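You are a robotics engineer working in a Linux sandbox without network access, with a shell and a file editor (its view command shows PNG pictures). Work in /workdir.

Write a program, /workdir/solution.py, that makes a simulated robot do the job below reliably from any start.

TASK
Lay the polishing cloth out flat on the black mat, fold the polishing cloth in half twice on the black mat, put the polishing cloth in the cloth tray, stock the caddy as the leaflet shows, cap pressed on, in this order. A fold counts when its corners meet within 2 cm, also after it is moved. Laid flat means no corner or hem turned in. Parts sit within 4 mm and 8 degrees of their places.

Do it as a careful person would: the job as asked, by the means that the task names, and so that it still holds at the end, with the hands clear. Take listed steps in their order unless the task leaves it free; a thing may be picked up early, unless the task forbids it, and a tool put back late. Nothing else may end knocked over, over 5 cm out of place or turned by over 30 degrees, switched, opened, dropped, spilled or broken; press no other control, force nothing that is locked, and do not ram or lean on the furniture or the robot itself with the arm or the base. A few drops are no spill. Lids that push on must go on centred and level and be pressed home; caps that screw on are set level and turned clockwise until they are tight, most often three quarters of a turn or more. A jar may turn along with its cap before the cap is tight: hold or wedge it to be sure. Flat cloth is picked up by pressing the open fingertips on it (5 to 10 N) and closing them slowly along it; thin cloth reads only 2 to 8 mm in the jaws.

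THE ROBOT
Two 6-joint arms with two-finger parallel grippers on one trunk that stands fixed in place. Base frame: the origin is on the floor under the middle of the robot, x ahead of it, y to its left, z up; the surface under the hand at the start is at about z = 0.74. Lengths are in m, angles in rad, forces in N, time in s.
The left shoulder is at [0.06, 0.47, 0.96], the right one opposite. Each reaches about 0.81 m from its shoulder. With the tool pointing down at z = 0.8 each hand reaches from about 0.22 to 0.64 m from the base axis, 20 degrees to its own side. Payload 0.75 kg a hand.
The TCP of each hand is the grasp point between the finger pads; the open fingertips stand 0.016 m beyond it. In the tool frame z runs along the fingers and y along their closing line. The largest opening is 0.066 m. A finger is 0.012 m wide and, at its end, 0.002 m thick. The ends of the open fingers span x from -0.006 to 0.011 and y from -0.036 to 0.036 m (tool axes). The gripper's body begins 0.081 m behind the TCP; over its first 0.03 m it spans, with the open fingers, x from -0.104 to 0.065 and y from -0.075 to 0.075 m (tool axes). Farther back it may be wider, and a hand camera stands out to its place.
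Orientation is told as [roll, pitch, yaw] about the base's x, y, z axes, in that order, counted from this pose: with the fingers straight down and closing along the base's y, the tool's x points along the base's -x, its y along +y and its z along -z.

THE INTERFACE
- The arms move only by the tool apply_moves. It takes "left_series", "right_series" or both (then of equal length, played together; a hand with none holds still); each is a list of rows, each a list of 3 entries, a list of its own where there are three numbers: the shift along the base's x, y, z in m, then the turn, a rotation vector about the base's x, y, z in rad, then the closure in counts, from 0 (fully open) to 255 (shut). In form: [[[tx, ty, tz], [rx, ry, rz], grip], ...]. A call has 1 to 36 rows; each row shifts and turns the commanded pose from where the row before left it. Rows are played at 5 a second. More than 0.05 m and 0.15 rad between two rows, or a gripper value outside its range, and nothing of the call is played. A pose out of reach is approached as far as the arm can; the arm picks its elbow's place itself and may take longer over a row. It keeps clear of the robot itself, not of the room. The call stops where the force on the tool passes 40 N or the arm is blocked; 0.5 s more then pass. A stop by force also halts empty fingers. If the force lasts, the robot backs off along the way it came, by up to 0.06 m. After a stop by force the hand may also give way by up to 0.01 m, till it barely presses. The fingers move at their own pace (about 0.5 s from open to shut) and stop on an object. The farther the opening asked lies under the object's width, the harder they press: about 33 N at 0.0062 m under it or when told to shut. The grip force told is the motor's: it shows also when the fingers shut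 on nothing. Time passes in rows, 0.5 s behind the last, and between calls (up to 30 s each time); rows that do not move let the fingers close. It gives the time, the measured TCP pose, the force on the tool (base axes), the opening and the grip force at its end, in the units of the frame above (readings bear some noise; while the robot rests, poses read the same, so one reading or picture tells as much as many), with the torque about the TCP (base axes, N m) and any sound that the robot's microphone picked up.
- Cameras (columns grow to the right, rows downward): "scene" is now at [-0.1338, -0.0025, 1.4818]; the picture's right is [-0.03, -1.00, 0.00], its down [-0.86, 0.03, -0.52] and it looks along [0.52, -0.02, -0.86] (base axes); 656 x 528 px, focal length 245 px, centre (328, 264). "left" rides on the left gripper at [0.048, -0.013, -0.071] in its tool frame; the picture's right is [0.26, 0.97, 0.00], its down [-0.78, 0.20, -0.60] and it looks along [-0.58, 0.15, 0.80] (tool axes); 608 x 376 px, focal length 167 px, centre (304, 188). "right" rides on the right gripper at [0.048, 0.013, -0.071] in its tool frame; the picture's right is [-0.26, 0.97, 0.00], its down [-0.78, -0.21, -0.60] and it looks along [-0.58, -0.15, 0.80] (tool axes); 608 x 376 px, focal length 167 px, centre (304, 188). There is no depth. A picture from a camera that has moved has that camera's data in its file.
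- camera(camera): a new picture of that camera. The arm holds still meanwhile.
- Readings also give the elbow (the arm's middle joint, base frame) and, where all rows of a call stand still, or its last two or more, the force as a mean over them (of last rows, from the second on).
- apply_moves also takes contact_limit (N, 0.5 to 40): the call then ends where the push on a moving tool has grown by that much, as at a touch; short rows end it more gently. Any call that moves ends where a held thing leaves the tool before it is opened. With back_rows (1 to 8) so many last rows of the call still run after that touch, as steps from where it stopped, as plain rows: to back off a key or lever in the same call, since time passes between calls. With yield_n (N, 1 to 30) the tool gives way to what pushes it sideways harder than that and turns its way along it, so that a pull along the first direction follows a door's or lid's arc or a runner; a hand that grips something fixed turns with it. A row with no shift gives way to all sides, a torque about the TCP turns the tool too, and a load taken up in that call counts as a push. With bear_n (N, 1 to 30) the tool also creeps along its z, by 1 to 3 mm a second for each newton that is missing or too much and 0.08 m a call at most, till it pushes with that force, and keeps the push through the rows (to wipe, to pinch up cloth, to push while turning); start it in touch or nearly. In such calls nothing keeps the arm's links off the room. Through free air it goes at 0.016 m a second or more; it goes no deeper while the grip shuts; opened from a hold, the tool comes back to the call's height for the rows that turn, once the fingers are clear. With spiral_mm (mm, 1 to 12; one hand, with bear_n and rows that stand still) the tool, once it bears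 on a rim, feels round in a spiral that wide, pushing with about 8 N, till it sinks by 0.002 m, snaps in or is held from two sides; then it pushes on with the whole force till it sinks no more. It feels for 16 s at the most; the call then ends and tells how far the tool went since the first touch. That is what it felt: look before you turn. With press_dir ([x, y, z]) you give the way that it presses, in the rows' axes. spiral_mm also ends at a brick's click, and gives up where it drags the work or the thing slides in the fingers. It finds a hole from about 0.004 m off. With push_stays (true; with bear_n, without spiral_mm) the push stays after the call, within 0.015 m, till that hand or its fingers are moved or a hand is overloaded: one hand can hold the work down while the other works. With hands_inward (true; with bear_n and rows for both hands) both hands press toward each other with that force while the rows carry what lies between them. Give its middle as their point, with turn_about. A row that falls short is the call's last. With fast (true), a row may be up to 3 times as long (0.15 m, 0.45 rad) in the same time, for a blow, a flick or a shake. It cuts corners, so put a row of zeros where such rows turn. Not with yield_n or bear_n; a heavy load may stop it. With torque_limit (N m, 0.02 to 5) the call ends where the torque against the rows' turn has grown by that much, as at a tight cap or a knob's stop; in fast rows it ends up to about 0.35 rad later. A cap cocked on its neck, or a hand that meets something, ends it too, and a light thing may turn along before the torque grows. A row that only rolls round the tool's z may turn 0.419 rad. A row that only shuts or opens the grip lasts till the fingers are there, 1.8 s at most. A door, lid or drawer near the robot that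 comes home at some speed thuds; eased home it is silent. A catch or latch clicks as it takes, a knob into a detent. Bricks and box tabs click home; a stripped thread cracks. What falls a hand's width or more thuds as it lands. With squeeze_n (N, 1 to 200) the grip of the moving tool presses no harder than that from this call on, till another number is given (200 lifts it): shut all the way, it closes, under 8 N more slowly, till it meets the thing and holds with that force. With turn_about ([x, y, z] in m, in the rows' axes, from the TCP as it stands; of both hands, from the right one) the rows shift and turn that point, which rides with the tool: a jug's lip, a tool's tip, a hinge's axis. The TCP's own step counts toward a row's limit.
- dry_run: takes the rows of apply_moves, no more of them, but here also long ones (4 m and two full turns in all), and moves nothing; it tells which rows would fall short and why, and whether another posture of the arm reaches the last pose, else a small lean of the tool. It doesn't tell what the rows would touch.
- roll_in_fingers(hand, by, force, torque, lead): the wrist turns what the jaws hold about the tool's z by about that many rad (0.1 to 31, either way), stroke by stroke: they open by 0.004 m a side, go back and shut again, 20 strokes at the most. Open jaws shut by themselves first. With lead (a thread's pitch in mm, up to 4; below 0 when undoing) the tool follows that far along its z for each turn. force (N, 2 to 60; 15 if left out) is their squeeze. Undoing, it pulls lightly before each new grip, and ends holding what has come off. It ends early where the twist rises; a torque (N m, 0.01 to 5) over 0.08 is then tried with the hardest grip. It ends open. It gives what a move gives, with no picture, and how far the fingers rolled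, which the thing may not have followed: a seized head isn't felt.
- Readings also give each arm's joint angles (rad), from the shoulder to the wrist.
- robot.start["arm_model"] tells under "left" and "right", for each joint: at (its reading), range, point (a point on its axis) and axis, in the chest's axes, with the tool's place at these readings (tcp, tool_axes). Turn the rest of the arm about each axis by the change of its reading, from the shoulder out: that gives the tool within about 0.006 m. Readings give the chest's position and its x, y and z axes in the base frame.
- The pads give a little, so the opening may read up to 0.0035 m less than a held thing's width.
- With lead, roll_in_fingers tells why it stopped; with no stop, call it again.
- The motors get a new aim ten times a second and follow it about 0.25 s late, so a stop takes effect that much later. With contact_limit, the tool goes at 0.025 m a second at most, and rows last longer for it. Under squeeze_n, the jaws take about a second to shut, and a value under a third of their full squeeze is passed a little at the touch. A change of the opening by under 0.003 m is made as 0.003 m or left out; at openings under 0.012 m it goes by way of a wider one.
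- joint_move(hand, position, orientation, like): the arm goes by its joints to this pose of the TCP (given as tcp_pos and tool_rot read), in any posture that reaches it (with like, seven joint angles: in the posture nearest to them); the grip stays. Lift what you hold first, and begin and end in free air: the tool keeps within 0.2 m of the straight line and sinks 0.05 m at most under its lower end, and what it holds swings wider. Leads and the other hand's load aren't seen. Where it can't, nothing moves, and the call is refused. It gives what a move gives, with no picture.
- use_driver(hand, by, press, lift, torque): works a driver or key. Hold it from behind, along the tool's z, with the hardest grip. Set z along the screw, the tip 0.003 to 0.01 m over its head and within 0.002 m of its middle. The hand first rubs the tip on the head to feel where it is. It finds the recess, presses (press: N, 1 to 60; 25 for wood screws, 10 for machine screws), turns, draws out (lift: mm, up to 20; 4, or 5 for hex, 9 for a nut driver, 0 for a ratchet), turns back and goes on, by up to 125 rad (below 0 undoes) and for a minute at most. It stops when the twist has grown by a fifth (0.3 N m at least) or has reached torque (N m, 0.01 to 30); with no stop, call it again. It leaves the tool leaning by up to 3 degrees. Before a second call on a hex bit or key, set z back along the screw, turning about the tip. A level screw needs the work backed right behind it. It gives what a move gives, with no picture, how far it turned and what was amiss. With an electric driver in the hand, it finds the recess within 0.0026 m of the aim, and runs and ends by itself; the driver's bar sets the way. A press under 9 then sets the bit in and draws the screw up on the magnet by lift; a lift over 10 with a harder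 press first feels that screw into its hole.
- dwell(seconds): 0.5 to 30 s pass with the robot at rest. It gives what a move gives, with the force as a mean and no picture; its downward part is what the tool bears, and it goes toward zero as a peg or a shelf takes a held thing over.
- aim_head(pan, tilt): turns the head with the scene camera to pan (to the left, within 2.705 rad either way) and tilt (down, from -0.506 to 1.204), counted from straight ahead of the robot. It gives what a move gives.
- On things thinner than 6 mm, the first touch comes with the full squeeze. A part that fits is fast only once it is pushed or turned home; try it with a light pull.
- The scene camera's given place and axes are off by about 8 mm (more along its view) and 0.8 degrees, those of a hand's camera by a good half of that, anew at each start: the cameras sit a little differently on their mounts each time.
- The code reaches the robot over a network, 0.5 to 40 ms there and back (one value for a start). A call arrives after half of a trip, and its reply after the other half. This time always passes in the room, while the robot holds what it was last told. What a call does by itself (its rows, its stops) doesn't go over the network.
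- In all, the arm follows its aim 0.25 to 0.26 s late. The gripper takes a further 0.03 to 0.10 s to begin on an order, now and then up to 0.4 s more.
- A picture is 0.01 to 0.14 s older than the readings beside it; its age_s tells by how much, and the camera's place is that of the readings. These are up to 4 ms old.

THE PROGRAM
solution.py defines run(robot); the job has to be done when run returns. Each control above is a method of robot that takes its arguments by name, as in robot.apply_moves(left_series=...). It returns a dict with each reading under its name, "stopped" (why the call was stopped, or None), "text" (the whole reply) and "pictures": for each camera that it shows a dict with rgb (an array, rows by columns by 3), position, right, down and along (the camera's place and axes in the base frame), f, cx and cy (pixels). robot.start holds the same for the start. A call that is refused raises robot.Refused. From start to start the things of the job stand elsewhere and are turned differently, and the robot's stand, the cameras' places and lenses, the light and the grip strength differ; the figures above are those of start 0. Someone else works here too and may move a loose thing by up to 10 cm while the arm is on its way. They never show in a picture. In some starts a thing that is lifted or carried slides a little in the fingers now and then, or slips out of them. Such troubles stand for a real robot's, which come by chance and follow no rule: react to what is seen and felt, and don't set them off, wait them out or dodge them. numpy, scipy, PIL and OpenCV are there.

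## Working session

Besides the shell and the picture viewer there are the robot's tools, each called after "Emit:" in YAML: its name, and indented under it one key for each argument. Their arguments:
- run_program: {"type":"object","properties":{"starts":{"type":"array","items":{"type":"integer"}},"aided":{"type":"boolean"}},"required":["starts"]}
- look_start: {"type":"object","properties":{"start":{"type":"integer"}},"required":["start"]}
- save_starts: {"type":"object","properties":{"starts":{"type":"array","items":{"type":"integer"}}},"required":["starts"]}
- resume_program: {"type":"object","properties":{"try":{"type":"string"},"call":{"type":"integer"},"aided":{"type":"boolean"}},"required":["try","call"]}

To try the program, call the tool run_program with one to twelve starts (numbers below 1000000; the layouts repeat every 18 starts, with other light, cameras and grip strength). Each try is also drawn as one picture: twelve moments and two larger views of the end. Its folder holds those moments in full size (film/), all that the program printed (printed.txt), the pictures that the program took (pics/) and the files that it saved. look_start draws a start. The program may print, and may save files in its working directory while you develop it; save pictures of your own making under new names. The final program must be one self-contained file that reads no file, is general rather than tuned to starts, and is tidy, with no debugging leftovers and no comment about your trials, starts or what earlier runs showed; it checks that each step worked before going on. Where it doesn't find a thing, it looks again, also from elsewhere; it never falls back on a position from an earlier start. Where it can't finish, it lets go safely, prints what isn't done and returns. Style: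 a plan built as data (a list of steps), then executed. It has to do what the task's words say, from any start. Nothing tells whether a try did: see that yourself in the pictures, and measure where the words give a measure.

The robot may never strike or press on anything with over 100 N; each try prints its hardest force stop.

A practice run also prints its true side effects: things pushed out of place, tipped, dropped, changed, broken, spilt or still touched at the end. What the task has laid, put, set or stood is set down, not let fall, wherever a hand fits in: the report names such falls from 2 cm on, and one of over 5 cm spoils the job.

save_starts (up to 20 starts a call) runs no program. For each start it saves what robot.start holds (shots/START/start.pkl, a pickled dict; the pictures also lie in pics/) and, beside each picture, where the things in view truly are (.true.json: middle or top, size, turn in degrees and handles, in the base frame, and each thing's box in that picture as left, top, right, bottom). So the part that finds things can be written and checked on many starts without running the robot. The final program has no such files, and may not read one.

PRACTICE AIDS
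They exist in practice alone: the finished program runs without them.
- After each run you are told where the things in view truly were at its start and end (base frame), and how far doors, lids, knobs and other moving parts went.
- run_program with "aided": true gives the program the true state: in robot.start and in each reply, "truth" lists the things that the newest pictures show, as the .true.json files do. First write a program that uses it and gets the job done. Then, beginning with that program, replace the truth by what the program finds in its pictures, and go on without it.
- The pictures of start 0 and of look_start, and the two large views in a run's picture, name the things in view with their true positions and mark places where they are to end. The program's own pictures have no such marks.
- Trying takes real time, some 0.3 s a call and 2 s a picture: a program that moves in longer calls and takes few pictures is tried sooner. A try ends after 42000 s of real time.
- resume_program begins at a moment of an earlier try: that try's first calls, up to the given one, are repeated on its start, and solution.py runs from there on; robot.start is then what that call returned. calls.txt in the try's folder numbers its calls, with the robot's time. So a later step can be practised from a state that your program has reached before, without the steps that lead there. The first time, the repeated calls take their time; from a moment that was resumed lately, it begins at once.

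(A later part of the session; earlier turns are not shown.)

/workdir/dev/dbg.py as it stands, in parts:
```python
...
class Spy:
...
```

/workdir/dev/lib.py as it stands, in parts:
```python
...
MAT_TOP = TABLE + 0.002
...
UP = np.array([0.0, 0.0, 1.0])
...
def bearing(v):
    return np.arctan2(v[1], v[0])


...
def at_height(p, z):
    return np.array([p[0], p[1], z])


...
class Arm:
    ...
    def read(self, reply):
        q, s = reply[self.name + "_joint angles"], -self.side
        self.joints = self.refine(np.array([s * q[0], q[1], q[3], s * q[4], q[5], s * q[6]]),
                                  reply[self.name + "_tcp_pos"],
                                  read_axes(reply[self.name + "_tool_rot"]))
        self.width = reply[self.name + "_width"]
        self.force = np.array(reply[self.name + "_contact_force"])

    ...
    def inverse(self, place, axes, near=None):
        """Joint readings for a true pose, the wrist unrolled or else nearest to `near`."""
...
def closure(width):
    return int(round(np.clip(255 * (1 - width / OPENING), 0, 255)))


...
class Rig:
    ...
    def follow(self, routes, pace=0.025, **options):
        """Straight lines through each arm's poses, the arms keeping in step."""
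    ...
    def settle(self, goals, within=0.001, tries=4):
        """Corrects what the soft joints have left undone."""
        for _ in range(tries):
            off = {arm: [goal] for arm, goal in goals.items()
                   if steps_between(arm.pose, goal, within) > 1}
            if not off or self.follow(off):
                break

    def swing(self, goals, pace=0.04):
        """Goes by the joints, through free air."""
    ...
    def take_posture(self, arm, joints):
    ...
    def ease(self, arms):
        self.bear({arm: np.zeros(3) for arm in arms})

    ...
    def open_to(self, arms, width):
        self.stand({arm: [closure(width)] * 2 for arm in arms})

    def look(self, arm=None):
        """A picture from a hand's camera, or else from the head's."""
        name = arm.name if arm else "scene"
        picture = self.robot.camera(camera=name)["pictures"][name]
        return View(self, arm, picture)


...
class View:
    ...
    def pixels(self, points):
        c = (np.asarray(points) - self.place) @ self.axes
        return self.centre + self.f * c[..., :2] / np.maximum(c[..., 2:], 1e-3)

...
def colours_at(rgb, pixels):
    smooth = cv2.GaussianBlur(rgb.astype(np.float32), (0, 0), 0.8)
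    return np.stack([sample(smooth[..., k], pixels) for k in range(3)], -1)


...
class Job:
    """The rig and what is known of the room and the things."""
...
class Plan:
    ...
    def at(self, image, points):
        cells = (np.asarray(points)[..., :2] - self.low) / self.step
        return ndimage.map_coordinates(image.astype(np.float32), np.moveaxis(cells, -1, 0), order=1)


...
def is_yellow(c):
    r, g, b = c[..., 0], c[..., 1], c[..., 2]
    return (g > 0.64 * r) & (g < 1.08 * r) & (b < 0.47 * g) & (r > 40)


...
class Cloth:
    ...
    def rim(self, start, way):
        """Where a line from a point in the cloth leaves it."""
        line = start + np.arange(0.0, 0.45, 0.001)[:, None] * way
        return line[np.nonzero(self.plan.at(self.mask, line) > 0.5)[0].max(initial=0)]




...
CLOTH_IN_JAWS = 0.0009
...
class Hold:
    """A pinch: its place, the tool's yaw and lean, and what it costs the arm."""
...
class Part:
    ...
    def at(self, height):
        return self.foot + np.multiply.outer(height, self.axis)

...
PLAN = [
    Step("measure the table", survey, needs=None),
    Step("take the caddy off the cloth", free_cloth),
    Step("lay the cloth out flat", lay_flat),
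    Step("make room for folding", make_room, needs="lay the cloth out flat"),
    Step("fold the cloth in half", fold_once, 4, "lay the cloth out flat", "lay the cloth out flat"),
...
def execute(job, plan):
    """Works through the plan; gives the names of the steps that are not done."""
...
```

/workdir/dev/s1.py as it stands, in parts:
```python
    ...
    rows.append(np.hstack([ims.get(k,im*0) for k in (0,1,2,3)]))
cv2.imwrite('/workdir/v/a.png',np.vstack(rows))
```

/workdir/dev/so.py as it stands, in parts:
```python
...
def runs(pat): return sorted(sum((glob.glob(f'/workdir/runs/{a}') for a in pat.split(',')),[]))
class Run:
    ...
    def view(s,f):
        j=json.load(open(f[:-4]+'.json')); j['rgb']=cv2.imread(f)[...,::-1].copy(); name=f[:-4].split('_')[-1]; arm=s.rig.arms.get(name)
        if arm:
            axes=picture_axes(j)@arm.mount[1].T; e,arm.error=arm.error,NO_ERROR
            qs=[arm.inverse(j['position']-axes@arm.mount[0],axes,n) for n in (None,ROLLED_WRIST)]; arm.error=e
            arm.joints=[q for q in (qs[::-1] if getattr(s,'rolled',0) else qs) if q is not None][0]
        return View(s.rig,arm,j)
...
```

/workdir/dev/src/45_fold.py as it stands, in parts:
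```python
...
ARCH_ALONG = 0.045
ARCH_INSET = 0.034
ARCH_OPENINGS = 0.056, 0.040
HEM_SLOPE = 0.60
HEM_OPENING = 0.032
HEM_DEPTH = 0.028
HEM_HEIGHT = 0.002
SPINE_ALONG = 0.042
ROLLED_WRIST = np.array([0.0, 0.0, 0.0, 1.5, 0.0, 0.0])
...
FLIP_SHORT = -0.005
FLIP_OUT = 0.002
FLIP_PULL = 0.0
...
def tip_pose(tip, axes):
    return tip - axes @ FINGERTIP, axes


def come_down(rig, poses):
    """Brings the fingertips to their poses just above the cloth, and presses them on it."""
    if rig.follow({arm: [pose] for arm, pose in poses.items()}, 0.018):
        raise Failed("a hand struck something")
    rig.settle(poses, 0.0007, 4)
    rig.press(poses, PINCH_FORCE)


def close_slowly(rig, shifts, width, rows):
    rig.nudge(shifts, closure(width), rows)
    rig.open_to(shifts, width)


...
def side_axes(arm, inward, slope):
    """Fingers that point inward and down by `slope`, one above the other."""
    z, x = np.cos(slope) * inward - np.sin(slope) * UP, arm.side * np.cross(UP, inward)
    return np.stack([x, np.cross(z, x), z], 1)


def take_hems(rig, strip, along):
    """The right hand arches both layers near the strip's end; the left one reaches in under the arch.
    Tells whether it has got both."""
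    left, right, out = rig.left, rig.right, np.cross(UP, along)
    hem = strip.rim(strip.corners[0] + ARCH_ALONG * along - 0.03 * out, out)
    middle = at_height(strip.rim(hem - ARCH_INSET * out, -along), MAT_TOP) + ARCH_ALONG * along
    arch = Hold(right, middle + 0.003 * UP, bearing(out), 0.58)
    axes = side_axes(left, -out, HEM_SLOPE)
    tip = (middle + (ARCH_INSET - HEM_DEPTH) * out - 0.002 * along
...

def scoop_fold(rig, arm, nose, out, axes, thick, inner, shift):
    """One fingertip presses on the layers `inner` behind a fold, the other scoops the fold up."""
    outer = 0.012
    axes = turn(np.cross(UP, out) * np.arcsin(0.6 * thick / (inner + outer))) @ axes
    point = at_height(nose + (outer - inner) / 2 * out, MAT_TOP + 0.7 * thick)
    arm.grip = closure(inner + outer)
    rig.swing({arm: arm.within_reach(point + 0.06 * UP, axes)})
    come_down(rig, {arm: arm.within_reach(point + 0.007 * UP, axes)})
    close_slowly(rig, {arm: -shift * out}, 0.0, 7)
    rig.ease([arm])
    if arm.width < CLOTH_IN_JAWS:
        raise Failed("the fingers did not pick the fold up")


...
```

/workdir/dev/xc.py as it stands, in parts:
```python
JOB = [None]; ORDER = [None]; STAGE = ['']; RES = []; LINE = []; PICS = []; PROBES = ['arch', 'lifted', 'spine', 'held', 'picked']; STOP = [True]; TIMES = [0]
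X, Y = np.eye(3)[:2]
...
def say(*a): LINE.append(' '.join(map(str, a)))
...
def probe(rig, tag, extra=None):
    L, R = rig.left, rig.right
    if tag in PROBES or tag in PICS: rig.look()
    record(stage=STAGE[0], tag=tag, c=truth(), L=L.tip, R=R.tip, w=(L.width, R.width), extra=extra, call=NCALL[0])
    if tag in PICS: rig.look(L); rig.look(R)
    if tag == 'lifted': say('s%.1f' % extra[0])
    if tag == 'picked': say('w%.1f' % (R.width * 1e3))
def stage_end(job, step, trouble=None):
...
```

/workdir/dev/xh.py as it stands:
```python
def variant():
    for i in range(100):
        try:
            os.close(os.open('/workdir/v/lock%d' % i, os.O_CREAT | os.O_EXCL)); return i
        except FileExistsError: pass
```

```bash
cd /workdir; grep -n "def colours_at" -A5 dev/src/*.py; cat dev/lib.py; cat > dev/s2.py <<'E'
from so import *
def tunnel(view, mouth, along):
    spots, heights = np.arange(-0.03, 0.045, 0.0005), np.arange(-0.012, 0.03, 0.0005)
    cloth = is_yellow(colours_at(view.rgb, view.pixels(mouth + spots[:, None, None] * along + heights[:, None] * UP)))
    roof = ndimage.median_filter(heights[cloth.argmax(1)], 5)
    base=np.median(roof[spots > 0.028])
    room = ndimage.gaussian_filter1d(ndimage.minimum_filter1d(roof - base, 21), 2)
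    best = np.argmax(np.where(np.abs(spots) < 0.015, room, -1.0))
    return spots[best], room[best], spots, roof, base
rows=[]
for r in runs(sys.argv[1]):
    R=Run(r); R.rolled=1; ims={}
    for x in R.res:
        if x['tag']!='front': continue
        v=R.view(R.at(x,0)); al=x['along']; out=np.cross(UP,al)
        a,z=np.meshgrid(np.arange(-0.01,0.08,0.00025),np.arange(0.028,-0.008,-0.00025))
        P=x['end']+x['inset']*out+a[...,None]*al+z[...,None]*UP
        px=v.pixels(P.reshape(-1,3)).reshape(*a.shape,2).astype(np.float32)
        im=cv2.remap(v.rgb[...,::-1].copy(),px[...,0],px[...,1],cv2.INTER_CUBIC); im=(255*(im/255)**.6).astype(np.uint8)
        s,h,spots,roof,base=tunnel(v,x['end']+x['inset']*out+0.045*al,al)
        cv2.polylines(im,[np.c_[220+4000*spots,112-4000*roof].astype(np.int32)],False,(0,0,255))
        cv2.rectangle(im,(int(220+4000*s-24),int(112-4000*base-8)),(int(220+4000*s+24),int(112-4000*base)),(255,0,0),1)
        cv2.putText(im,'%s k%d %.1f %.1f b%.1f'%(r[-3:],x['k'],s*1e3,h*1e3,base*1e3),(2,12),0,.4,(0,0,255),1); ims[x['k']]=im
    rows.append(np.hstack([ims.get(k,im*0) for k in (0,1,2,3)]))
cv2.imwrite('/workdir/v/a.png',np.vstack(rows))
E
python3 dev/s2.py '106_*'
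```

```text
dev/src/20_calib.py:66:def colours_at(rgb, pixels):
dev/src/20_calib.py-67-    smooth = cv2.GaussianBlur(rgb.astype(np.float32), (0, 0), 0.8)
dev/src/20_calib.py-68-    return np.stack([sample(smooth[..., k], pixels) for k in range(3)], -1)
dev/src/20_calib.py-69-
dev/src/20_calib.py-70-
dev/src/20_calib.py-71-def is_green(c):
"""Fold the polishing cloth, put it in its tray and stock the cleaning caddy."""
import itertools
from dataclasses import dataclass
from functools import partial
from operator import itemgetter
from typing import Callable

import cv2
import numpy as np
from scipy import ndimage
from scipy.optimize import least_squares
from scipy.spatial.transform import Rotation

TABLE = 0.74
MAT_TOP = TABLE + 0.002
MAT_SIDE = 0.42
UP = np.array([0.0, 0.0, 1.0])
HANDS = ("left", "right")
first_item = itemgetter(0)


class Failed(Exception):
    """A step that did not work."""


# ---------------------------------------------------------------- geometry

def rot_z(a):
    c, s = np.cos(a), np.sin(a)
    return np.array([[c, -s, 0.0], [s, c, 0.0], [0.0, 0.0, 1.0]])


def rot_y(a):
    c, s = np.cos(a), np.sin(a)
    return np.array([[c, 0.0, s], [0.0, 1.0, 0.0], [-s, 0.0, c]])


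def turn(vector):
    return cv2.Rodrigues(np.asarray(vector, float))[0]


def turn_vector(matrix):
    return Rotation.from_matrix(matrix).as_rotvec()


def unit(v):
    v = np.asarray(v, float)
    return v / max(np.linalg.norm(v), 1e-12)


def wrap(a):
    return (a + np.pi) % (2 * np.pi) - np.pi


def bearing(v):
    return np.arctan2(v[1], v[0])


def heading(a):
    return np.array([np.cos(a), np.sin(a), 0.0])


def quarters(yaw):
    """The four ways of a square turned by `yaw`: back, right, ahead, left."""
    return np.array([heading(yaw + k * np.pi / 2) for k in (2, 3, 0, 1)])


def at_height(p, z):
    return np.array([p[0], p[1], z])


def apart(a, b):
    """Level distance of two places."""
    return float(np.hypot(a[0] - b[0], a[1] - b[1]))


FINGERS_DOWN = np.diag([-1.0, 1.0, -1.0])


def tool_axes(yaw, lean=0.0):
    """Fingers closing level, across the way `yaw`, and leaning that way by `lean`."""
    return rot_z(yaw) @ rot_y(-lean) @ FINGERS_DOWN


# ---------------------------------------------------------------- arms

UPPER_ARM = np.array([0.05955, 0.0, 0.3])
FOREARM = 0.3
HAND_LENGTH = 0.1997
JOINT_LOW = np.array([-3.0, -1.75, 0.36, -3.0, -1.75, -2.98])
JOINT_HIGH = np.array([3.0, 1.19, 3.04, 3.0, 2.12, 2.98])
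JOINT_PLAY = np.array([2.0, 8.5, 6.0, 1.0, 2.0, 3.5]) * 1e-3
JOINT_STIFFNESS = np.array([90.0, 205.0, 265.0, 45.0, 105.0, 20.0])
ARM_ERROR_SPREAD = np.r_[[0.008] * 3, [0.006] * 2, 0.015, 0.008, 0.008, [0.04] * 3,
                         [0.006] * 3, [0.006] * 3]
NO_ERROR = np.zeros(len(ARM_ERROR_SPREAD))
OPENING = 0.066
FINGERTIP = np.array([0.0035, 0.0, 0.016])
# The hand as balls in the tool's frame: x, y, z, radius. A finger's y counts from its pad.
FINGER_BALLS = np.array([[0.003, 0.001, 0.011, 0.005], [0.003, 0.004, -0.002, 0.007],
                         [0.002, 0.008, -0.020, 0.011], [0.0, 0.013, -0.042, 0.018],
                         [0.0, 0.016, -0.066, 0.022]])
HAND_BALLS = np.array([[0.0, 0.048, -0.100, 0.030], [0.0, -0.048, -0.100, 0.030],
                       [0.0, 0.0, -0.105, 0.038], [0.052, 0.0, -0.078, 0.022],
                       [-0.050, 0.0, -0.135, 0.030], [-0.095, 0.012, -0.125, 0.032],
                       [-0.095, -0.012, -0.125, 0.032], [0.0, 0.0, -0.150, 0.040]])


def read_axes(angles):
    return Rotation.from_euler("xyz", angles).as_matrix() @ FINGERS_DOWN


def picture_axes(picture):
    u, _, v = np.linalg.svd(np.stack([picture["right"], picture["down"], picture["along"]], 1))
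    return u @ v


class Arm:
    """Kinematics of one arm. `error` holds the shoulder's shift and tilt, the joints'
    offsets and the shift and turn of the camera's mount."""

    def __init__(self, name, start):
        self.name = name
        self.side = 1 if name == "left" else -1
        self.shoulder = np.add(start["chest position"], start["arm_model"][name]["point"][1])
        self.error = NO_ERROR
        self.lead = np.zeros(6)
        self.push = np.zeros(6)
        self.grip = 0
        self.read(start)
        picture = start["pictures"][name]
        place, axes = self.forward(self.joints, NO_ERROR)
        self.mount = axes.T @ (picture["position"] - place), axes.T @ picture_axes(picture)

    def read(self, reply):
        q, s = reply[self.name + "_joint angles"], -self.side
        self.joints = self.refine(np.array([s * q[0], q[1], q[3], s * q[4], q[5], s * q[6]]),
                                  reply[self.name + "_tcp_pos"],
                                  read_axes(reply[self.name + "_tool_rot"]))
        self.width = reply[self.name + "_width"]
        self.force = np.array(reply[self.name + "_contact_force"])

    def refine(self, joints, place, axes):
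        """Coarse joint readings, sharpened by the pose read with them."""
        def miss(q):
            p, r = self.forward(q, NO_ERROR)
            return np.r_[p - place, 0.2 * turn_vector(r @ axes.T)]
        now = miss(joints)
        slope = np.stack([(miss(joints + d) - now) / 1e-5 for d in 1e-5 * np.eye(6)], 1)
        return joints - np.linalg.solve(slope.T @ slope + 1e-3 * np.eye(6), slope.T @ now)

    def chain(self, joints, error=None):
        """Elbow, wrist and the tool's axes."""
        e = self.error if error is None else error
        q = joints + e[5:11]
        waist = turn([e[3], e[4], 0.0]) @ rot_z(q[0])
        elbow = self.shoulder + e[:3] + waist @ rot_y(q[1]) @ UPPER_ARM
        forearm = waist @ rot_y(q[1] + q[2])
        axes = forearm @ rot_z(q[3]) @ rot_y(q[4]) @ rot_z(q[5])
        return elbow, elbow + FOREARM * forearm[:, 2], axes

    def forward(self, joints, error=None):
        _, wrist, axes = self.chain(joints, error)
        return wrist + HAND_LENGTH * axes[:, 2], axes

    def camera_pose(self, joints, error=None):
        e = self.error if error is None else error
        place, axes = self.forward(joints, e)
        return place + axes @ (self.mount[0] + e[11:14]), axes @ turn(e[14:17]) @ self.mount[1]

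    def inverse(self, place, axes, near=None):
        """Joint readings for a true pose, the wrist unrolled or else nearest to `near`."""
        e = self.error
        base = turn([e[3], e[4], 0.0])
        wrist = base.T @ (place - HAND_LENGTH * axes[:, 2] - self.shoulder - e[:3])
        upper, span = np.linalg.norm(UPPER_ARM), np.linalg.norm(wrist)
        cosine = (span ** 2 - upper ** 2 - FOREARM ** 2) / (2 * upper * FOREARM)
        if abs(cosine) >= 1:
            return None
        bend, crook = np.arccos(cosine), np.arctan2(UPPER_ARM[0], UPPER_ARM[2])
        waist = bearing(wrist)
        lift = (np.arctan2(np.hypot(wrist[0], wrist[1]), wrist[2]) - crook
                - np.arctan2(FOREARM * np.sin(bend), upper + FOREARM * cosine))
        m = (base @ rot_z(waist) @ rot_y(lift + bend + crook)).T @ axes
        roll, pitch = np.arctan2(m[1, 2], m[0, 2]), np.arccos(np.clip(m[2, 2], -1, 1))
        options = []
        for r, p in ((roll, pitch), (wrap(roll + np.pi), -pitch)):
            rest = (rot_z(r) @ rot_y(p)).T @ m
            options.append(np.array([waist, lift, bend + crook, r, p, bearing(rest[:, 0])]) - e[5:11])
        best = min(options, key=lambda q: abs(q[3] - (0.0 if near is None else near[3])))
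        return best if (best > JOINT_LOW).all() and (best < JOINT_HIGH).all() else None

    @property
    def pose(self):
        return self.forward(self.joints)

    @property
    def place(self):
        return self.pose[0]

    @property
    def tip(self):
        place, axes = self.pose
        return place + axes @ FINGERTIP

    def give(self, force, offset):
        """How far the soft joints give when the tool's point `offset` pushes with `force`."""
        poses = [self.forward(self.joints + d) for d in np.r_[np.zeros((1, 6)), 1e-5 * np.eye(6)]]
        points = np.array([place + axes @ offset for place, axes in poses])
        return (points[1:] - points[0]) @ force / 1e-5 / JOINT_STIFFNESS

    def balls(self, joints, width):
        """Middles and radii of balls that fill the fingers, the hand and the forearm."""
        elbow, wrist, axes = self.chain(joints)
        finger = FINGER_BALLS + [0.0, width / 2, 0.0, 0.0]
        hand = np.r_[finger, finger * [1, -1, 1, 1], HAND_BALLS]
        middles = wrist + (hand[:, :3] + [0.0, 0.0, HAND_LENGTH]) @ axes.T
        return np.r_[middles, np.linspace(wrist, elbow, 6)], np.r_[hand[:, 3], [0.05] * 6]

    def outward(self, place):
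        return bearing(np.asarray(place)[:2] - self.shoulder[:2])

    def strain(self, pose):
        """Grows as a pose nears full stretch, a straight wrist or a joint's end."""
        q = self.inverse(*pose)
        if q is None or q[2] < 0.42:
            return np.inf
        return (4 * max(0.0, 0.75 - q[2]) + 4 * max(0.0, 0.4 - q[4]) + 0.2 * abs(q[3])
                + max(0.0, abs(q[5]) - 2.2))

    def within_reach(self, point, axes, offset=FINGERTIP):
        """The pose with the tool's point `offset` at `point`, leaning outward if it has to."""
        hinge = np.cross(heading(self.outward(point)), UP)
        for elbow, lean in itertools.product((0.55, 0.4), np.arange(0.0, 1.0, 0.03)):
            leaning = turn(lean * hinge) @ axes
            joints = self.inverse(point - leaning @ offset, leaning)
            if joints is not None and joints[2] > elbow:
                return point - leaning @ offset, leaning
        raise Failed(f"a place is out of the {self.name} arm's reach")


def gap_between(a, b):
    """The least gap of two sets of balls."""
    return float((np.linalg.norm(a[0][:, None] - b[0], axis=2) - a[1][:, None] - b[1]).min())


def closure(width):
    return int(round(np.clip(255 * (1 - width / OPENING), 0, 255)))


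def blend(a, b, share):
    return a[0] + share * (b[0] - a[0]), turn(share * turn_vector(b[1] @ a[1].T)) @ a[1]


def steps_between(a, b, pace):
    """Rows needed from one pose to the next at `pace` metres a row."""
    spin = np.linalg.norm(turn_vector(b[1] @ a[1].T))
    return max(np.linalg.norm(b[0] - a[0]) / pace, spin / min(0.11, 6 * pace))


class Rig:
    """The robot, moved in true poses."""

    def __init__(self, robot):
        self.robot = robot
        self.arms = {name: Arm(name, robot.start) for name in HANDS}
        self.left, self.right = self.arms["left"], self.arms["right"]
        self.scene_error = np.zeros(6)
        self.snaps = 0

    def call(self, control, **arguments):
        try:
            reply = getattr(self.robot, control)(**arguments)
        except self.robot.Refused as refusal:
            raise Failed(f"the robot refused a move ({refusal})") from None
        self.snaps += "snap" in reply["text"].partition("heard:")[2].partition("\n")[0]
        for arm in self.arms.values():
            arm.read(reply)
            if reply["stopped"]:
                arm.push, arm.lead = np.zeros(6), np.zeros(6)
        return reply

    def rows(self, arm, path):
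        """Rows along a joint path, led by the joints' friction."""
        rows, before = [], arm.joints
        aim = arm.forward(before + arm.lead, NO_ERROR)
        for joints in path:
            arm.lead = np.clip(arm.lead + 8 * (joints - before), -JOINT_PLAY, JOINT_PLAY)
            place, axes = arm.forward(joints + arm.lead, NO_ERROR)
            shift, spin = place - aim[0], turn_vector(axes @ aim[1].T)
            share = min(1.0, 0.0495 / (np.linalg.norm(shift) + 1e-9),
                        0.148 / (np.linalg.norm(spin) + 1e-9))
            rows.append([(share * shift).tolist(), (share * spin).tolist(), arm.grip])
            aim, before = (aim[0] + share * shift, turn(share * spin) @ aim[1]), joints
        return rows

    def play(self, paths, **options):
        """Runs joint paths of equal length; tells why they were stopped, if they were."""
        series = {arm.name + "_series": self.rows(arm, path) for arm, path in paths.items()}
        for first in range(0, len(next(iter(series.values()))), 36):
            part = {name: rows[first:first + 36] for name, rows in series.items()}
            stopped = self.call("apply_moves", **part, **options)["stopped"]
            if stopped:
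                return stopped
        return None

    def follow(self, routes, pace=0.025, **options):
        """Straight lines through each arm's poses, the arms keeping in step."""
        poses = {arm: [arm.pose] + list(route) for arm, route in routes.items()}
        paths = {arm: [arm.joints] for arm in routes}
        for leg in range(len(next(iter(routes.values())))):
            count = max(steps_between(p[leg], p[leg + 1], pace) for p in poses.values())
            count = max(1, int(np.ceil(count - 0.05)))
            for (arm, p), k in itertools.product(poses.items(), range(1, count + 1)):
                joints = arm.inverse(*blend(p[leg], p[leg + 1], k / count), near=paths[arm][-1])
                if joints is None and k == count:
                    raise Failed(f"a place is out of the {arm.name} arm's reach")
                paths[arm].append(paths[arm][-1] if joints is None else joints)
        return self.play({arm: path[1:] for arm, path in paths.items()}, **options)

    def settle(self, goals, within=0.001, tries=4):
        """Corrects what the soft joints have left undone."""
        for _ in range(tries):
            off = {arm: [goal] for arm, goal in goals.items()
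                   if steps_between(arm.pose, goal, within) > 1}
            if not off or self.follow(off):
                break

    def swing(self, goals, pace=0.04):
        """Goes by the joints, through free air."""
        ends = {arm: arm.inverse(*goal) for arm, goal in goals.items()}
        if any(end is None for end in ends.values()):
            raise Failed("a place is out of reach")
        plain = {arm: end for arm, end in ends.items() if min(arm.joints[4], end[4]) > 0.12}
        count = 1
        for arm, end in plain.items():
            poses = [arm.forward(q) for q in np.linspace(arm.joints, end, 9)]
            longest = max(steps_between(a, b, pace) for a, b in zip(poses, poses[1:]))
            count = max(count, int(np.ceil(8 * longest)))
        if plain and self.play({arm: np.linspace(arm.joints, end, count + 1)[1:] for arm, end in plain.items()}):
            raise Failed("a hand was stopped on its way")
        for arm, end in ends.items():
            if arm not in plain or np.abs(arm.joints - end).max() > 0.3:
                self.take_posture(arm, end)

    def take_posture(self, arm, joints):
        place, axes = arm.forward(joints, NO_ERROR)
        q, s, before = joints.tolist(), -arm.side, arm.joints
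        self.call("joint_move", hand=arm.name, position=place.tolist(),
                  orientation=Rotation.from_matrix(axes @ FINGERS_DOWN).as_euler("xyz").tolist(),
                  like=[s * q[0], q[1], 0.0, q[2], s * q[3], q[4], s * q[5]])
< truncated lines 358-1849 >
...ew, kind, lambda _: seat.foot[2], lambda point: apart(point, seat.foot) < 0.02, False)
    probe_seat(job, view, seat, seen)  # DBG
    return seen is not None and apart(seen.foot, seat.foot) < 0.0045


def search(job, kind):
    for hand, x, y in LOOKOUTS:
        arm, point = job.rig.arms[hand], np.array([x, y, TABLE])
        if part := spot_part(job, look_at(job, arm, point, arm.outward(point), TABLE + 0.2), kind):
            return part
    raise Failed(f"the {kind.name} is not in view")


def reversed_part(part):
    return Part(part.kind, part.at(part.kind.height), -part.axis)


def find_open_end(job, cap):
    """Looks at a lying cap from both ends, and gives it with its foot at the open one."""
    arm, evidence = job.rig.left, 0.0
    for way in (-1, 1):
        yaw = arm.outward(cap.foot)
        axes = tool_axes(yaw + 0.75 * wrap(bearing(-way * cap.axis) - yaw))
        middle = cap.at(CAP.height / 2)
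        view = job.look_from(arm, arm.within_reach(at_height(middle + 0.05 * way * cap.axis, TABLE + 0.045), axes))
        seen = spot_part(job, view, CAP, middle)
        if seen is None or seen.upright:
            raise Failed("the cap is not where it was")
        cap = seen if seen.axis @ cap.axis > 0 else reversed_part(seen)
        evidence += hollowness(view, cap)
        probe_cap(job, view, cap, evidence)  # DBG
    if abs(evidence) < 0.12:
        raise Failed("the cap's open end is not in view")
    return cap if evidence > 0 else reversed_part(cap)


def pick(job, move):
    """Looks at the part from just above, grips it, and gives its place in the tool's frame;
    None where it needs a new plan."""
    rig, arm, part = job.rig, move.arm, move.part
    kind, grip = part.kind, part.at(part.kind.grip_height)
    top = part.at(kind.height)[2] if part.upright else grip[2] + kind.radius
    arm.grip = closure(opening_for(kind))
    view = job.look_from(arm, raised(move.pick, min(top, grip[2] + 0.04) + 0.03))
    seen = spot_part(job, view, kind, grip)
    probe_seen(job, view, kind, seen)  # DBG
    if seen is None:
        raise Failed(f"the {kind.name} is not where it was")
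    job.parts[kind] = seen = reversed_part(seen) if kind is CAP and seen.axis @ part.axis < -0.5 else seen
    if apart(seen.at(kind.grip_height), grip) > 0.008 or seen.axis @ part.axis < np.cos(0.2):
        return None
    axes = turn(np.cross(part.axis, seen.axis)) @ move.pick[1]
    pose = seen.at(kind.grip_height) - axes @ GRIP_POINT, axes
    if rig.follow({arm: [(pose[0] + 0.015 * UP, axes), pose]}, 0.012):
        raise Failed("a hand struck something")
    rig.settle({arm: pose}, 0.001, 3)
    rig.stand({arm: [255] * 8}, squeeze_n=kind.squeeze)
    place, axes = arm.pose
    axis = seen.axis @ axes
    by_ends = abs(axis[1]) > 0.7
    if not 0.7 < arm.width / (kind.height if by_ends else 2 * kind.radius) < 1.15:
        let_go(rig, arm)
        raise Failed(f"the {kind.name} is not in the fingers")
    axis = unit(axis * ([0, 1, 0] if by_ends else [1, 0, 1]))
    return Part(kind, (seen.at(kind.grip_height) - place) @ axes * [1, 0, 1] - kind.grip_height * axis, axis)


def pose_for(held, goal, axes):
    """The tool's pose near `axes` that puts the held part at the goal."""
    if goal.upright:
        axes = turn(np.cross(axes @ held.axis, UP)) @ axes
    height = 0.0 if goal.upright else held.kind.grip_height
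    return goal.at(height) - axes @ held.at(height), axes


class Slipped(Failed):
    """A part has left the fingers."""


def haul(rig, arm, poses, pace):
    """Moves a gripped part through the poses."""
    width = arm.width
    stopped = rig.follow({arm: poses}, pace)
    if arm.width < 0.6 * width or "left the tool" in (stopped or ""):
        raise Slipped("a part slipped out of the fingers")
    if stopped:
        raise Failed("a hand struck something")


def let_go(rig, arm):
    rig.stand({arm: [closure(min(OPENING, arm.width + 0.012))] * 3})
    rig.follow({arm: [(arm.place + 0.03 * UP, arm.pose[1])]}, 0.015)


def set_down(job, arm, held, pose):
    haul(job.rig, arm, [(pose[0] + 0.008 * UP, pose[1])], 0.015)
    haul(job.rig, arm, [(pose[0] - 0.001 * UP, pose[1])], 0.004)
    probe_held(job, arm, held, 'down')  # DBG


def hover(rig, arm, pose, height):
    above = pose[0] + height * UP, pose[1]
    haul(rig, arm, [above], 0.012)
    rig.settle({arm: above}, 0.0005, 4)


def insert(job, arm, held, pose):
    """Lowers a part into its well, feeling round for it where the rim is in the way."""
    rig, depth = job.rig, entry_depth(held.kind)
    hover(rig, arm, pose, depth + 0.004)
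    probe_held(job, arm, held, 'above', True)  # DBG
    haul(rig, arm, [(pose[0] + (depth - 0.009) * UP, pose[1])], 0.004)
    if (arm.place - pose[0])[2] > depth - 0.003:
        note('SPIRAL', mm(arm.place - pose[0] - depth * UP))  # DBG
        rig.stand({arm: [arm.grip] * 10}, bear_n=4, spiral_mm=5, press_dir=[0, 0, -1])
    haul(rig, arm, [(at_height(arm.place, pose[0][2] - 0.001), pose[1])], 0.006)
    probe_held(job, arm, held, 'in', True)  # DBG
    if (arm.place - pose[0])[2] > depth / 2:
        raise Failed(f"the {held.kind.name} does not go into its well")


def press_home(rig, arm, offset, snaps):
    """Presses harder and harder; tells whether more than so many snaps have been heard."""
    for force in CAP_FORCES:
        rig.press([arm], force, offset)
        if rig.snaps > snaps:
            break
    rig.ease([arm])
    return rig.snaps > snaps


def put_cap_on(job, arm, held, pose):
    rig, snaps = job.rig, job.rig.snaps
    hover(rig, arm, pose, entry_depth(CAP) + 0.004)
    probe_held(job, arm, held, 'above', True)  # DBG
    haul(rig, arm, [(pose[0] - 0.002 * UP, pose[1])], 0.005)
    if (arm.place - pose[0])[2] > 0.011 and rig.snaps == snaps:
        raise Failed("the cap does not go over the nozzle")
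    job.cap_pressed = press_home(rig, arm, GRIP_POINT, snaps)


def press_loose_cap(job):
    """Presses a cap that sits loose on the bottle with the shut fingertips."""
    arm, top = job.rig.left, job.caddy.seat(CAP).at(CAP.height)
    arm.grip = 255
    pose = arm.within_reach(top + 0.006 * UP, tool_axes(arm.outward(top)))
    job.approach(arm, pose)
    job.rig.settle({arm: pose})
    press_home(job.rig, arm, FINGERTIP, job.rig.snaps)
    job.cap_pressed = True


def bring(job, move, finish):
    """Carries a part along its planned way, and back where it cannot be left at the end. Tells whether it moved."""
    rig, arm = job.rig, move.arm
    held = pick(job, move)
    if held is None:
        return False
    level = move.route[0][0][2]
    try:
        haul(rig, arm, [(at_height(arm.place, level), arm.pose[1])], 0.015)
        haul(rig, arm, move.route[1:], 0.025)
        finish(job, arm, held, pose_for(held, move.goal, move.place[1]))
    except Slipped:
        raise
    except Failed:
        rig.ease([arm])
        haul(rig, arm, [(at_height(arm.place, level), arm.pose[1])], 0.015)
        nearest = int(np.argmin([apart(place, arm.place) for place, _ in move.route]))
        haul(rig, arm, move.route[nearest::-1], 0.025)
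        set_down(job, arm, held, pose_for(held, move.part, move.pick[1]))
        raise
    finally:
        let_go(rig, arm)
    job.parts[held.kind] = move.goal
    return True


def next_move(job, kind):
    """The way into the caddy where the left hand can take it, or else to the mat between the arms."""
    rig, part = job.rig, job.parts[kind]
    if kind is CAP and not part.upright and any(apart(part.foot, goal.foot) < 0.04 and abs(part.axis @ goal.axis) > 0.9
                                                for goal in relay_goals(job, kind, True)):
        job.parts[kind] = part = find_open_end(job, part)
        if move := plan_move(job, rig.left, part, [job.caddy.seat(kind)], entry_depth(kind)):
            return move, put_cap_on
    if kind is not CAP and part.upright:
        if move := plan_move(job, rig.left, part, [job.caddy.seat(kind)], entry_depth(kind)):
            return move, insert
    arms = sorted(rig.arms.values(), key=lambda arm: apart(arm.shoulder, part.foot))
    for lying, arm in itertools.product((True,) if kind is CAP else (False, True), arms):
        if move := plan_move(job, arm, part, relay_goals(job, kind, lying)):
            return move, set_down
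    raise Failed(f"no hand can take the {kind.name} where it is")


def stock(job, kind):
    """Puts one part in its place, and looks that it sits there."""
    for _ in range(8):
        try:
            if is_seated(job, kind):
                if kind is not CAP or job.cap_pressed:
                    job.stocked.append(kind)
                    return
                press_loose_cap(job)
                continue
            if kind not in job.parts:
                job.parts[kind] = search(job, kind)
            for _ in range(5):
                move, finish = next_move(job, kind)
                if bring(job, move, finish) and finish is not set_down:
                    break
        except Failed as trouble:
            print(f"Looking again for the {kind.name}: {trouble}.")
    raise Failed(f"the {kind.name} is not in its place")


# ---------------------------------------------------------------- the caddy in the way

# Where the left hand comes down at the end of the second fold: the far left corner of that room.
FOLDING_ROOM = np.array([0.585, 0.185])


def move_caddy(job, shift):
    """Lifts the measured caddy by its middle well and sets it down aside."""
    rig, arm = job.rig, job.rig.left
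    well = job.caddy.seat(BLOWER).at(0.004)
    outward = arm.outward(well)
    pose = arm.within_reach(well, tool_axes(outward + wrap(2 * (job.caddy.yaw - outward)) / 2))
    arm.grip = 0
    job.approach(arm, (pose[0] + 0.025 * UP, pose[1]))
    hover(rig, arm, pose, 0.022)
    haul(rig, arm, [pose], 0.008)
    rig.stand({arm: [255] * 8}, squeeze_n=200.0)
    try:
        if arm.width < 1.7 * WELLS[BLOWER][1]:
            raise Failed("the caddy is not in the fingers")
        haul(rig, arm, [(pose[0] + 0.012 * UP + share * shift, pose[1]) for share in (0, 1)], 0.012)
        haul(rig, arm, [(pose[0] + shift - 0.001 * UP, pose[1])], 0.005)
        job.caddy_shift = job.caddy_shift + shift
    finally:
        let_go(rig, arm)


def stands_on_cloth(view, caddy):
    """The cloth runs up to a stretch of the plate's edge, and does not lie over it."""
    points, ways, owners = caddy_edges()
    edge, inward = (column[owners == "plate"] @ rot_z(caddy.yaw).T for column in (points, ways))
    inside, outside = (is_yellow(colours_at(view.rgb, view.pixels(caddy.middle + edge + step)))
                       for step in (0.005 * inward, -0.006 * inward - 0.008 * UP))
    return outside.sum() >= 4 and inside.sum() < outside.sum() / 4


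def free_cloth(job):
    """Takes the caddy off the cloth, where it stands on it."""
    for _ in range(3):
        view = job.overview()
        rough = rough_caddy(view, job.room)
        if rough is None or not stands_on_cloth(view, rough):
            return
        away = rough.middle - Cloth(view, job.room).middle
        if not stands_on_cloth(measure_caddy(job, rough, BLOWER), job.caddy):
            return
        across = heading(job.caddy.yaw + np.pi / 2)
        move_caddy(job, 0.042 * np.sign(across @ away) * across)
    raise Failed("the caddy stands on the cloth")


def in_folding_room(caddy):
    """How far the caddy's wells reach into the room that the left hand needs."""
    rims = np.concatenate([well.foot + well.kind.radius * ROUND for well in caddy.wells()])
    return (FOLDING_ROOM[1] - rims[rims[:, 0] < FOLDING_ROOM[0], 1]).max(initial=0.0)


def make_room(job):
    for _ in range(3):
        rough = rough_caddy(job.overview(), job.room)
        if rough and not in_folding_room(rough):
            return
        measure_caddy(job, rough, BLOWER)
        if not (depth := in_folding_room(job.caddy)):
            return
        move_caddy(job, np.array([0.0, depth + 0.012, 0.0]))
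    raise Failed("the caddy is in the way")


def put_caddy_back(job):
    if np.linalg.norm(job.caddy_shift) > 0.03:
        measure_caddy(job, rough_caddy(job.overview(), job.room), BLOWER)
        move_caddy(job, -job.caddy_shift)


# ---------------------------------------------------------------- the plan

@dataclass(frozen=True)
class Step:
    """What is done and by which function; how often it may fail; the step that the work is then
    taken up at, if not this one; and the step without which it cannot be done."""
    name: str
    action: Callable
    tries: int = 2
    back_to: str = None
    needs: str = "measure the table"


PLAN = [
    Step("measure the table", survey, needs=None),
    Step("take the caddy off the cloth", free_cloth),
    Step("lay the cloth out flat", lay_flat),
    Step("make room for folding", make_room, needs="lay the cloth out flat"),
    Step("fold the cloth in half", fold_once, 4, "lay the cloth out flat", "lay the cloth out flat"),
    Step("turn the halved cloth", turn_strip, 3, "lay the cloth out flat", "fold the cloth in half"),
    Step("fold the cloth in half again", fold_again, 3, "lay the cloth out flat", "turn the halved cloth"),
    Step("put the cloth in the tray", put_in_tray, 3, needs="fold the cloth in half again"),
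    Step("put the caddy back", put_caddy_back),
    Step("put the dropper bottle in the caddy", partial(stock, kind=BOTTLE), 1),
    Step("press the cap on", partial(stock, kind=CAP), 1, needs="put the dropper bottle in the caddy"),
    Step("put the dust blower in the caddy", partial(stock, kind=BLOWER), 1),
    Step("put the swab tube in the caddy", partial(stock, kind=TUBE), 1),
]


def clear_hands(job):
    """Lets go of the cloth, and takes both hands away from the table."""
    for action in (let_cloth_go, Job.park):
        try:
            action(job)
        except Failed as trouble:
            print(f"While clearing the hands, {trouble}.")


def execute(job, plan):
    """Works through the plan; gives the names of the steps that are not done."""
    names = [step.name for step in plan]
    failures, done, index = dict.fromkeys(names, 0), {None}, 0
    while index < len(plan):
        step, index = plan[index], index + 1
        if step.needs not in done:
            continue
        try:
            step.action(job)
            done.add(step.name)
            stage_end(job, step)  # DBG
        except Failed as trouble:
            print(f"Could not {step.name}: {trouble}.")
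            stage_end(job, step, trouble)  # DBG
            clear_hands(job)
            failures[step.name] += 1
            if failures[step.name] < step.tries:
                index = names.index(step.back_to or step.name)
                done -= set(names[index:])
    return [name for name in names if name not in done]


def run(robot):
    job = Job(robot)
    undone = execute(job, PLAN)
    clear_hands(job)
    print("Not done: " + "; ".join(undone) + "." if undone else "All done.")
```

View /workdir/v/a.png

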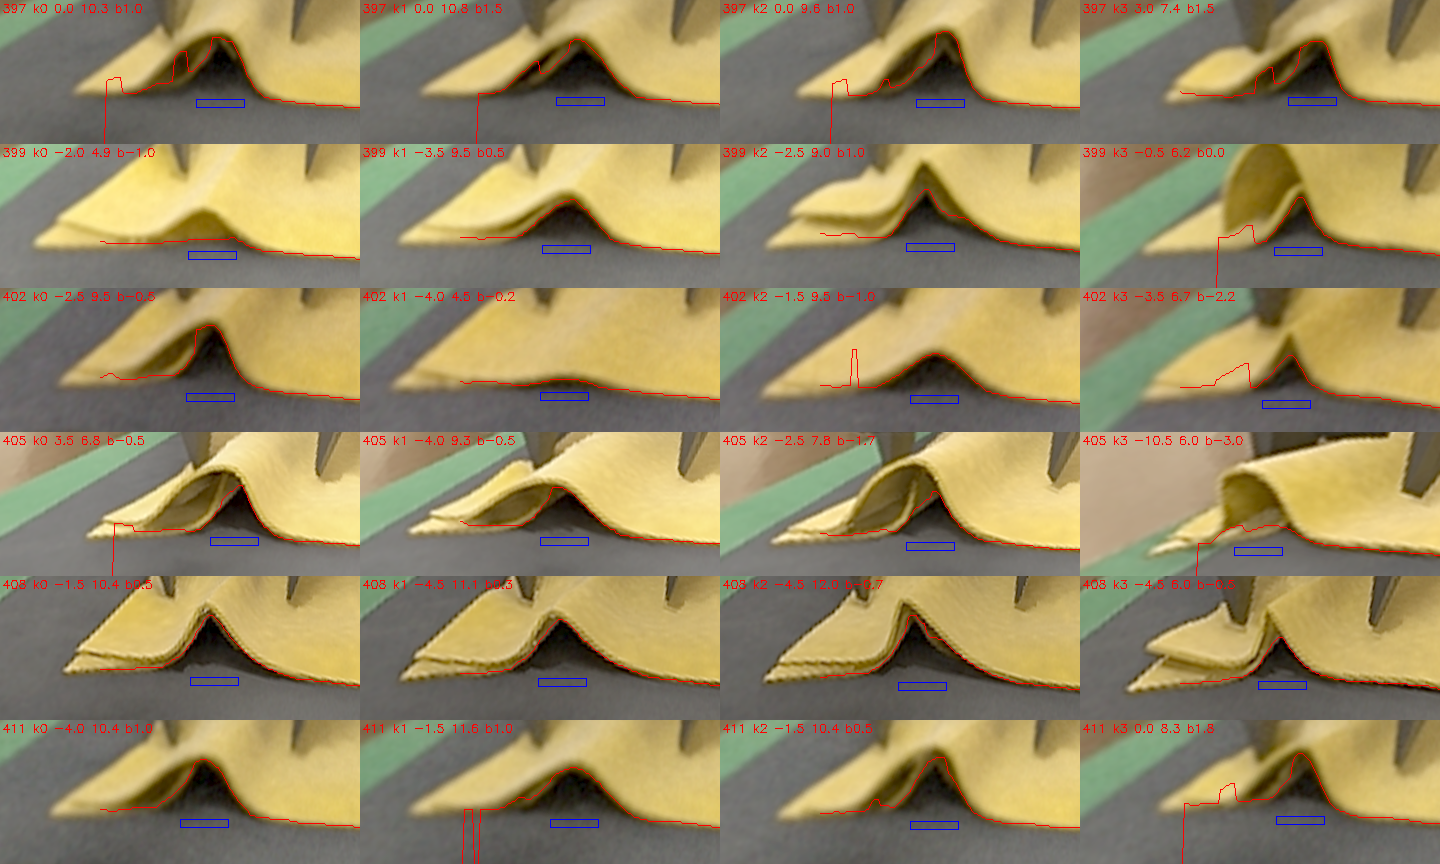

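```bash
cd /workdir; python3 - <<'E'
p='dev/src/45_fold.py'; s=open(p).read()
a=s.index('def take_hems'); b=s.index('def scoop_fold')
new='''def tunnel(view, mouth, along):
    """Where along the hem a fingertip has most room under the arch, and how much."""
    spots, heights = np.arange(-0.024, 0.036, 0.0005), np.arange(-0.012, 0.03, 0.0005)
    red, green, blue = colours_at(view.rgb, view.pixels(mouth + spots[:, None, None] * along + heights[:, None] * UP)).T
    cloth = (blue < 0.55 * green - 4) & (green < 1.08 * red)
    roof = ndimage.median_filter(heights[cloth.argmax(0)], 5)
    floor = np.interp(spots, spots[[0, -1]], [np.median(roof[:8]), np.median(roof[-8:])])
    room = ndimage.gaussian_filter1d(ndimage.minimum_filter1d(roof - floor, 21), 2)
    best = np.argmax(np.where(np.abs(spots) < 0.014, room, -1.0))
    return spots[best], room[best]


def take_hems(rig, strip, along):
    """The right hand arches both layers near the strip's end; the left one reaches in under the arch.
    Tells whether it has got both."""
    left, right, out = rig.left, rig.right, np.cross(UP, along)
    hem = strip.rim(strip.corners[0] + ARCH_ALONG * along - 0.03 * out, out)
    middle = at_height(strip.rim(hem - ARCH_INSET * out, -along), MAT_TOP) + ARCH_ALONG * along
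    arch = Hold(right, middle + 0.003 * UP, bearing(out), 0.58)
    axes, mouth = side_axes(left, -out, HEM_SLOPE), middle + ARCH_INSET * out
    tip = mouth - HEM_DEPTH * out + (HEM_HEIGHT + (HEM_OPENING / 2 + 0.003) * np.cos(HEM_SLOPE)) * UP
    lookout = tip_pose(mouth - 0.04 * along + 0.02 * out + 0.022 * UP, axes)
    left.grip, right.grip = closure(HEM_OPENING), closure(ARCH_OPENINGS[0])
    if left.joints[4] > 0:
        rig.take_posture(left, left.inverse(*tip_pose(tip + [0.02, 0.07, 0.1], axes), ROLLED_WRIST))
    rig.follow({left: [lookout]}, 0.018)
    rig.swing({right: arch.pose(0.05)})
    come_down(rig, {right: arch.pose(0.006)})
    for opening in ARCH_OPENINGS[1:]:
        close_slowly(rig, {right: 0 * UP}, opening, 4)
        aside, room = tunnel(rig.look(left), mouth - 0.003 * out, along)
        probe(rig, 'front', (aside, room, mouth, along))  # DBG
        if room > TUNNEL_ROOM:
            break
    tip = tip + aside * along
    outside = tip_pose(tip + (HEM_DEPTH + 0.019) * out + 0.004 * UP, axes)
    for pose in (outside, tip_pose(tip + (HEM_DEPTH + 0.002) * out, axes), tip_pose(tip, axes)):
        rig.follow({left: [pose]}, 0.008)
        rig.settle({left: pose}, 0.001, 2)
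    probe(rig, 'in')  # DBG
    close_slowly(rig, {left: 0 * UP}, 0.0, 5)
    rig.ease([right])
    rig.follow({right: [(right.place + 0.05 * UP - 0.04 * out, right.pose[1])],
                left: [tip_pose(tip + 0.02 * UP, axes)]}, 0.015)
    view = rig.look(left)
    beneath = at_height(middle, MAT_TOP + 0.002) + np.array(
        [a * along + b * out for a in np.arange(-0.012, 0.024, 0.003) for b in np.arange(0.001, 0.017, 0.003)])
    left_behind = is_yellow(colours_at(view.rgb, view.pixels(beneath))).mean()
    probe(rig, 'lifted', (left_behind, view.pixels(beneath)))  # DBG
    rig.follow({left: [tip_pose(tip, axes)]}, 0.01)
    if left_behind < 0.4 and left.width > CLOTH_IN_JAWS:
        return True
    rig.open_to([left], HEM_OPENING)
    rig.follow({left: [outside]}, 0.01)
    return False


'''
s=s[:a]+new+s[b:]
s=s.replace("ARCH_OPENINGS = 0.056, 0.040\n","ARCH_OPENINGS = 0.056, 0.045, 0.040, 0.035\nTUNNEL_ROOM = 0.004\n").replace("FLIP_OUT = 0.002","FLIP_OUT = 0.005").replace("HEM_HEIGHT = 0.002","HEM_HEIGHT = 0.0015")
open(p,'w').write(s)
p='dev/xc.py'; s=open(p).read()
s=s.replace("    if tag == 'picked'","    if tag == 'front': say('t%.0f/%.0f' % (extra[0] * 1e3, extra[1] * 1e3))\n    if tag == 'picked'").replace("PROBES = ['arch', 'lifted'","PROBES = ['lifted'")
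open(p,'w').write(s)
E
cat > dev/x46.py <<'E'
VARS = [dict(), dict(ARCH_ALONG=0.035, ARCH_OPENINGS=(0.048, 0.037, 0.032, 0.028), SPINE_ALONG=0.035)]
def main(robot):
    V = variant() % len(VARS); globals().update(VARS[V]); say('V%d' % V); PICS.extend(['held', 'in']); STOP[0] = True
    try:
        job = JOB[0] = Job(Spy(robot)); undone = execute(job, PLAN[:8]); say(undone)
    except SystemError: pass
    finally: print(' | '.join(LINE))
E
cat dev/build.py; python3 dev/build.py dbg.py xh.py xc.py x46.py; python3 - <<'E'
import re
s=open('/workdir/dev/s2.py').read()
a=s.index('def tunnel'); b=s.index('rows=[]')
s=s[:a]+s[b:]
s=s.replace("s,h,spots,roof,base=tunnel(","s,h=tunnel(")
s=re.sub(r"        cv2.polylines.*\n        cv2.rect.*\n        cv2.putText.*?; ims","        print(r[-3:],x['k'],round(s*1e3,1),round(h*1e3,1),end=' | '); ims",s)
open('/workdir/dev/s3.py','w').write(s)
E
python3 dev/s3.py '106_*'; cat dev/r6.py; python3 dev/r6.py '105_*'
```

```text
import sys,glob,re
parts=[open(f).read().strip('\n') for f in sorted(glob.glob('/workdir/dev/src/*.py'))]
src='\n\n\n'.join(parts)+'\n'
open('/workdir/dev/lib.py','w').write(src)
if sys.argv[1:]==['final']:
    open('/workdir/solution.py','w').write(''.join(l for l in src.splitlines(True) if not l.rstrip().endswith('# DBG')))
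elif len(sys.argv)>1:
    open('/workdir/solution.py','w').write(src+''.join('\n\n'+open('/workdir/dev/'+a).read() for a in sys.argv[1:]))
397 0 0.0 6.4 | 397 2 0.5 6.1 | 397 1 0.5 7.6 | 397 3 3.5 4.5 | 397 7 0.5 2.9 | 397 4 13.5 -1.7 | 397 5 13.5 -1.4 | 397 6 13.5 -1.1 | 399 4 11.5 0.6 | 399 0 -1.0 2.5 | 399 1 -3.0 6.1 | 399 2 -2.0 5.9 | 399 5 9.0 -0.6 | 399 3 0.0 3.7 | 399 6 3.5 -0.3 | 399 7 0.0 1.5 | 402 4 10.0 0.0 | 402 0 -2.0 4.6 | 402 1 -1.5 1.2 | 402 2 -1.0 5.7 | 402 5 -14.0 -1.1 | 402 3 -2.5 3.4 | 402 6 -14.0 -1.6 | 402 7 0.5 4.1 | 405 4 13.5 0.3 | 405 0 3.5 4.5 | 405 1 -3.5 5.0 | 405 2 -2.0 4.3 | 405 5 13.5 -2.1 | 405 3 -6.5 3.4 | 405 6 -4.0 3.1 | 405 7 -4.5 2.8 | 408 0 -1.5 7.2 | 408 2 -4.5 7.5 | 408 1 -4.5 8.1 | 408 3 -5.0 4.3 | 408 7 -1.0 5.9 | 408 4 13.5 -3.7 | 408 5 -14.0 -0.7 | 408 6 5.5 2.9 | 411 0 -3.5 5.4 | 411 2 -1.0 5.7 | 411 1 -1.0 7.4 | 411 3 0.0 4.2 | 411 7 -1.5 8.8 | 411 4 -14.0 -0.5 | 411 5 13.5 -1.7 | 411 6 -12.0 0.8 | import sys,glob,pickle,numpy as np
mm=lambda v:' '.join('%3d'%round(x*1e3) for x in v)
A=[]
for r in sorted(sum((glob.glob(f'/workdir/runs/{a}') for a in sys.argv[1:]),[])):
    try: R={(x['stage'],x['tag']):x for x in pickle.load(open(r+'/res.pkl','rb'))}
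    except FileNotFoundError: continue
    if ('f2','end') not in R: continue
    o=r.split('/')[-1].replace('start',''); row=[]
    k=('turn','end') if ('turn','end') in R else ('f2','before')
    c=R[k]['c']; v=np.r_[(c[3]-c[0])[:2],(c[2]-c[1])[:2]]; o+=' near/far '+mm(v); row+=list(v)
    for k in (('f2','end'),('tray','end')):
        if k not in R: row+=[np.nan]*10; continue
        c=R[k]['c'][[1,2,3,0]]; d=c-c[0]; W=max(np.linalg.norm(a-b) for a in c for b in c)
        o+=' | x %s y %s z %s W%d'%(mm(d[1:,0]),mm(d[1:,1]),mm(d[1:,2]),W*1e3); row+=list(d[1:].T.ravel())+[W]
    print(o); A.append(row)
A=np.array(A); print('median',mm(np.nan_to_num(np.nanmedian(A,0)))); print('mad*1.5',mm(np.nan_to_num(1.5*np.nanmedian(abs(A-np.nanmedian(A,0)),0))))
105_375 near/far   3  -3   3   1 | x   6   5   9 y   2  -4 -13 z   2   4  15 W21 | x   5   4   2 y  -2 -11  -6 z   2   4  13 W14
105_376 near/far   4  -4   4   2 | x   1   4   1 y   3  -5  -4 z   2   4   5 W8 | x   2   7   6 y   0 -19  -7 z   2   4   2 W20
105_379 near/far   5  -3   2  -3 | x   4  -7   7 y  -3   5 -11 z   3   6  12 W22 | x   3  -1  -5 y  -6   2  12 z   3   4   7 W20
105_381 near/far   5  -1   3   2 | x   3   4 -114 y   2   0 -66 z   2   3  17 W136 | x   3   9   4 y   0  -9   0 z   2   3   4 W13
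105_384 near/far   5   1   4   3 | x  -9 -297 -292 y  14 -35 -26 z   1   2   5 W299
105_385 near/far   4  -3   4  -2 | x   4   5   7 y   0  -4   1 z   2   4   6 W9 | x   7   7   1 y -11 -14   3 z   2   4   4 W18
105_386 near/far   4  -2  -1   2 | x   2 -14  -1 y   1  10   1 z   1   5  16 W19 | x   2 -11   3 y   0   1   1 z   1   5   9 W14
105_387 near/far   4  -1   3   3 | x  -1  -3  -3 y   4  -7  -8 z   2   4  14 W17 | x   7   2   2 y -11 -22 -14 z   3   4   7 W22
105_388 near/far   4  -1   4  -2 | x   1  -9 -11 y  -1  -7 -15 z   3   6  12 W22 | x   2  -6 -10 y  -7 -15  -5 z   3   6  12 W17
105_389 near/far   2  -4   2  -1 | x   1   7  10 y  -1  -7  -3 z   1   3   5 W11 | x   5  11  11 y  -8 -15   0 z   1   3   4 W18
105_390 near/far   6   2   5  -1 | x   3 -294 -294 y   1 -31 -31 z   3   4   1 W298
105_393 near/far   4  -2   4  -3 | x   5 -12  -7 y  -2   1   4 z   3   4  10 W17 | x   4 -13  -5 y  -1  -6  -1 z   2   3   6 W17
median   4  -2   3   0   2  -5  -2   1  -5 -10   2   4  11  21   3   3   2  -4 -13   0   2   4   7  18
mad*1.5   1   2   1   3   2  14  14   3   5  13   2   1   8   9   2   8   4   6   8   6   1   1   4   4
```

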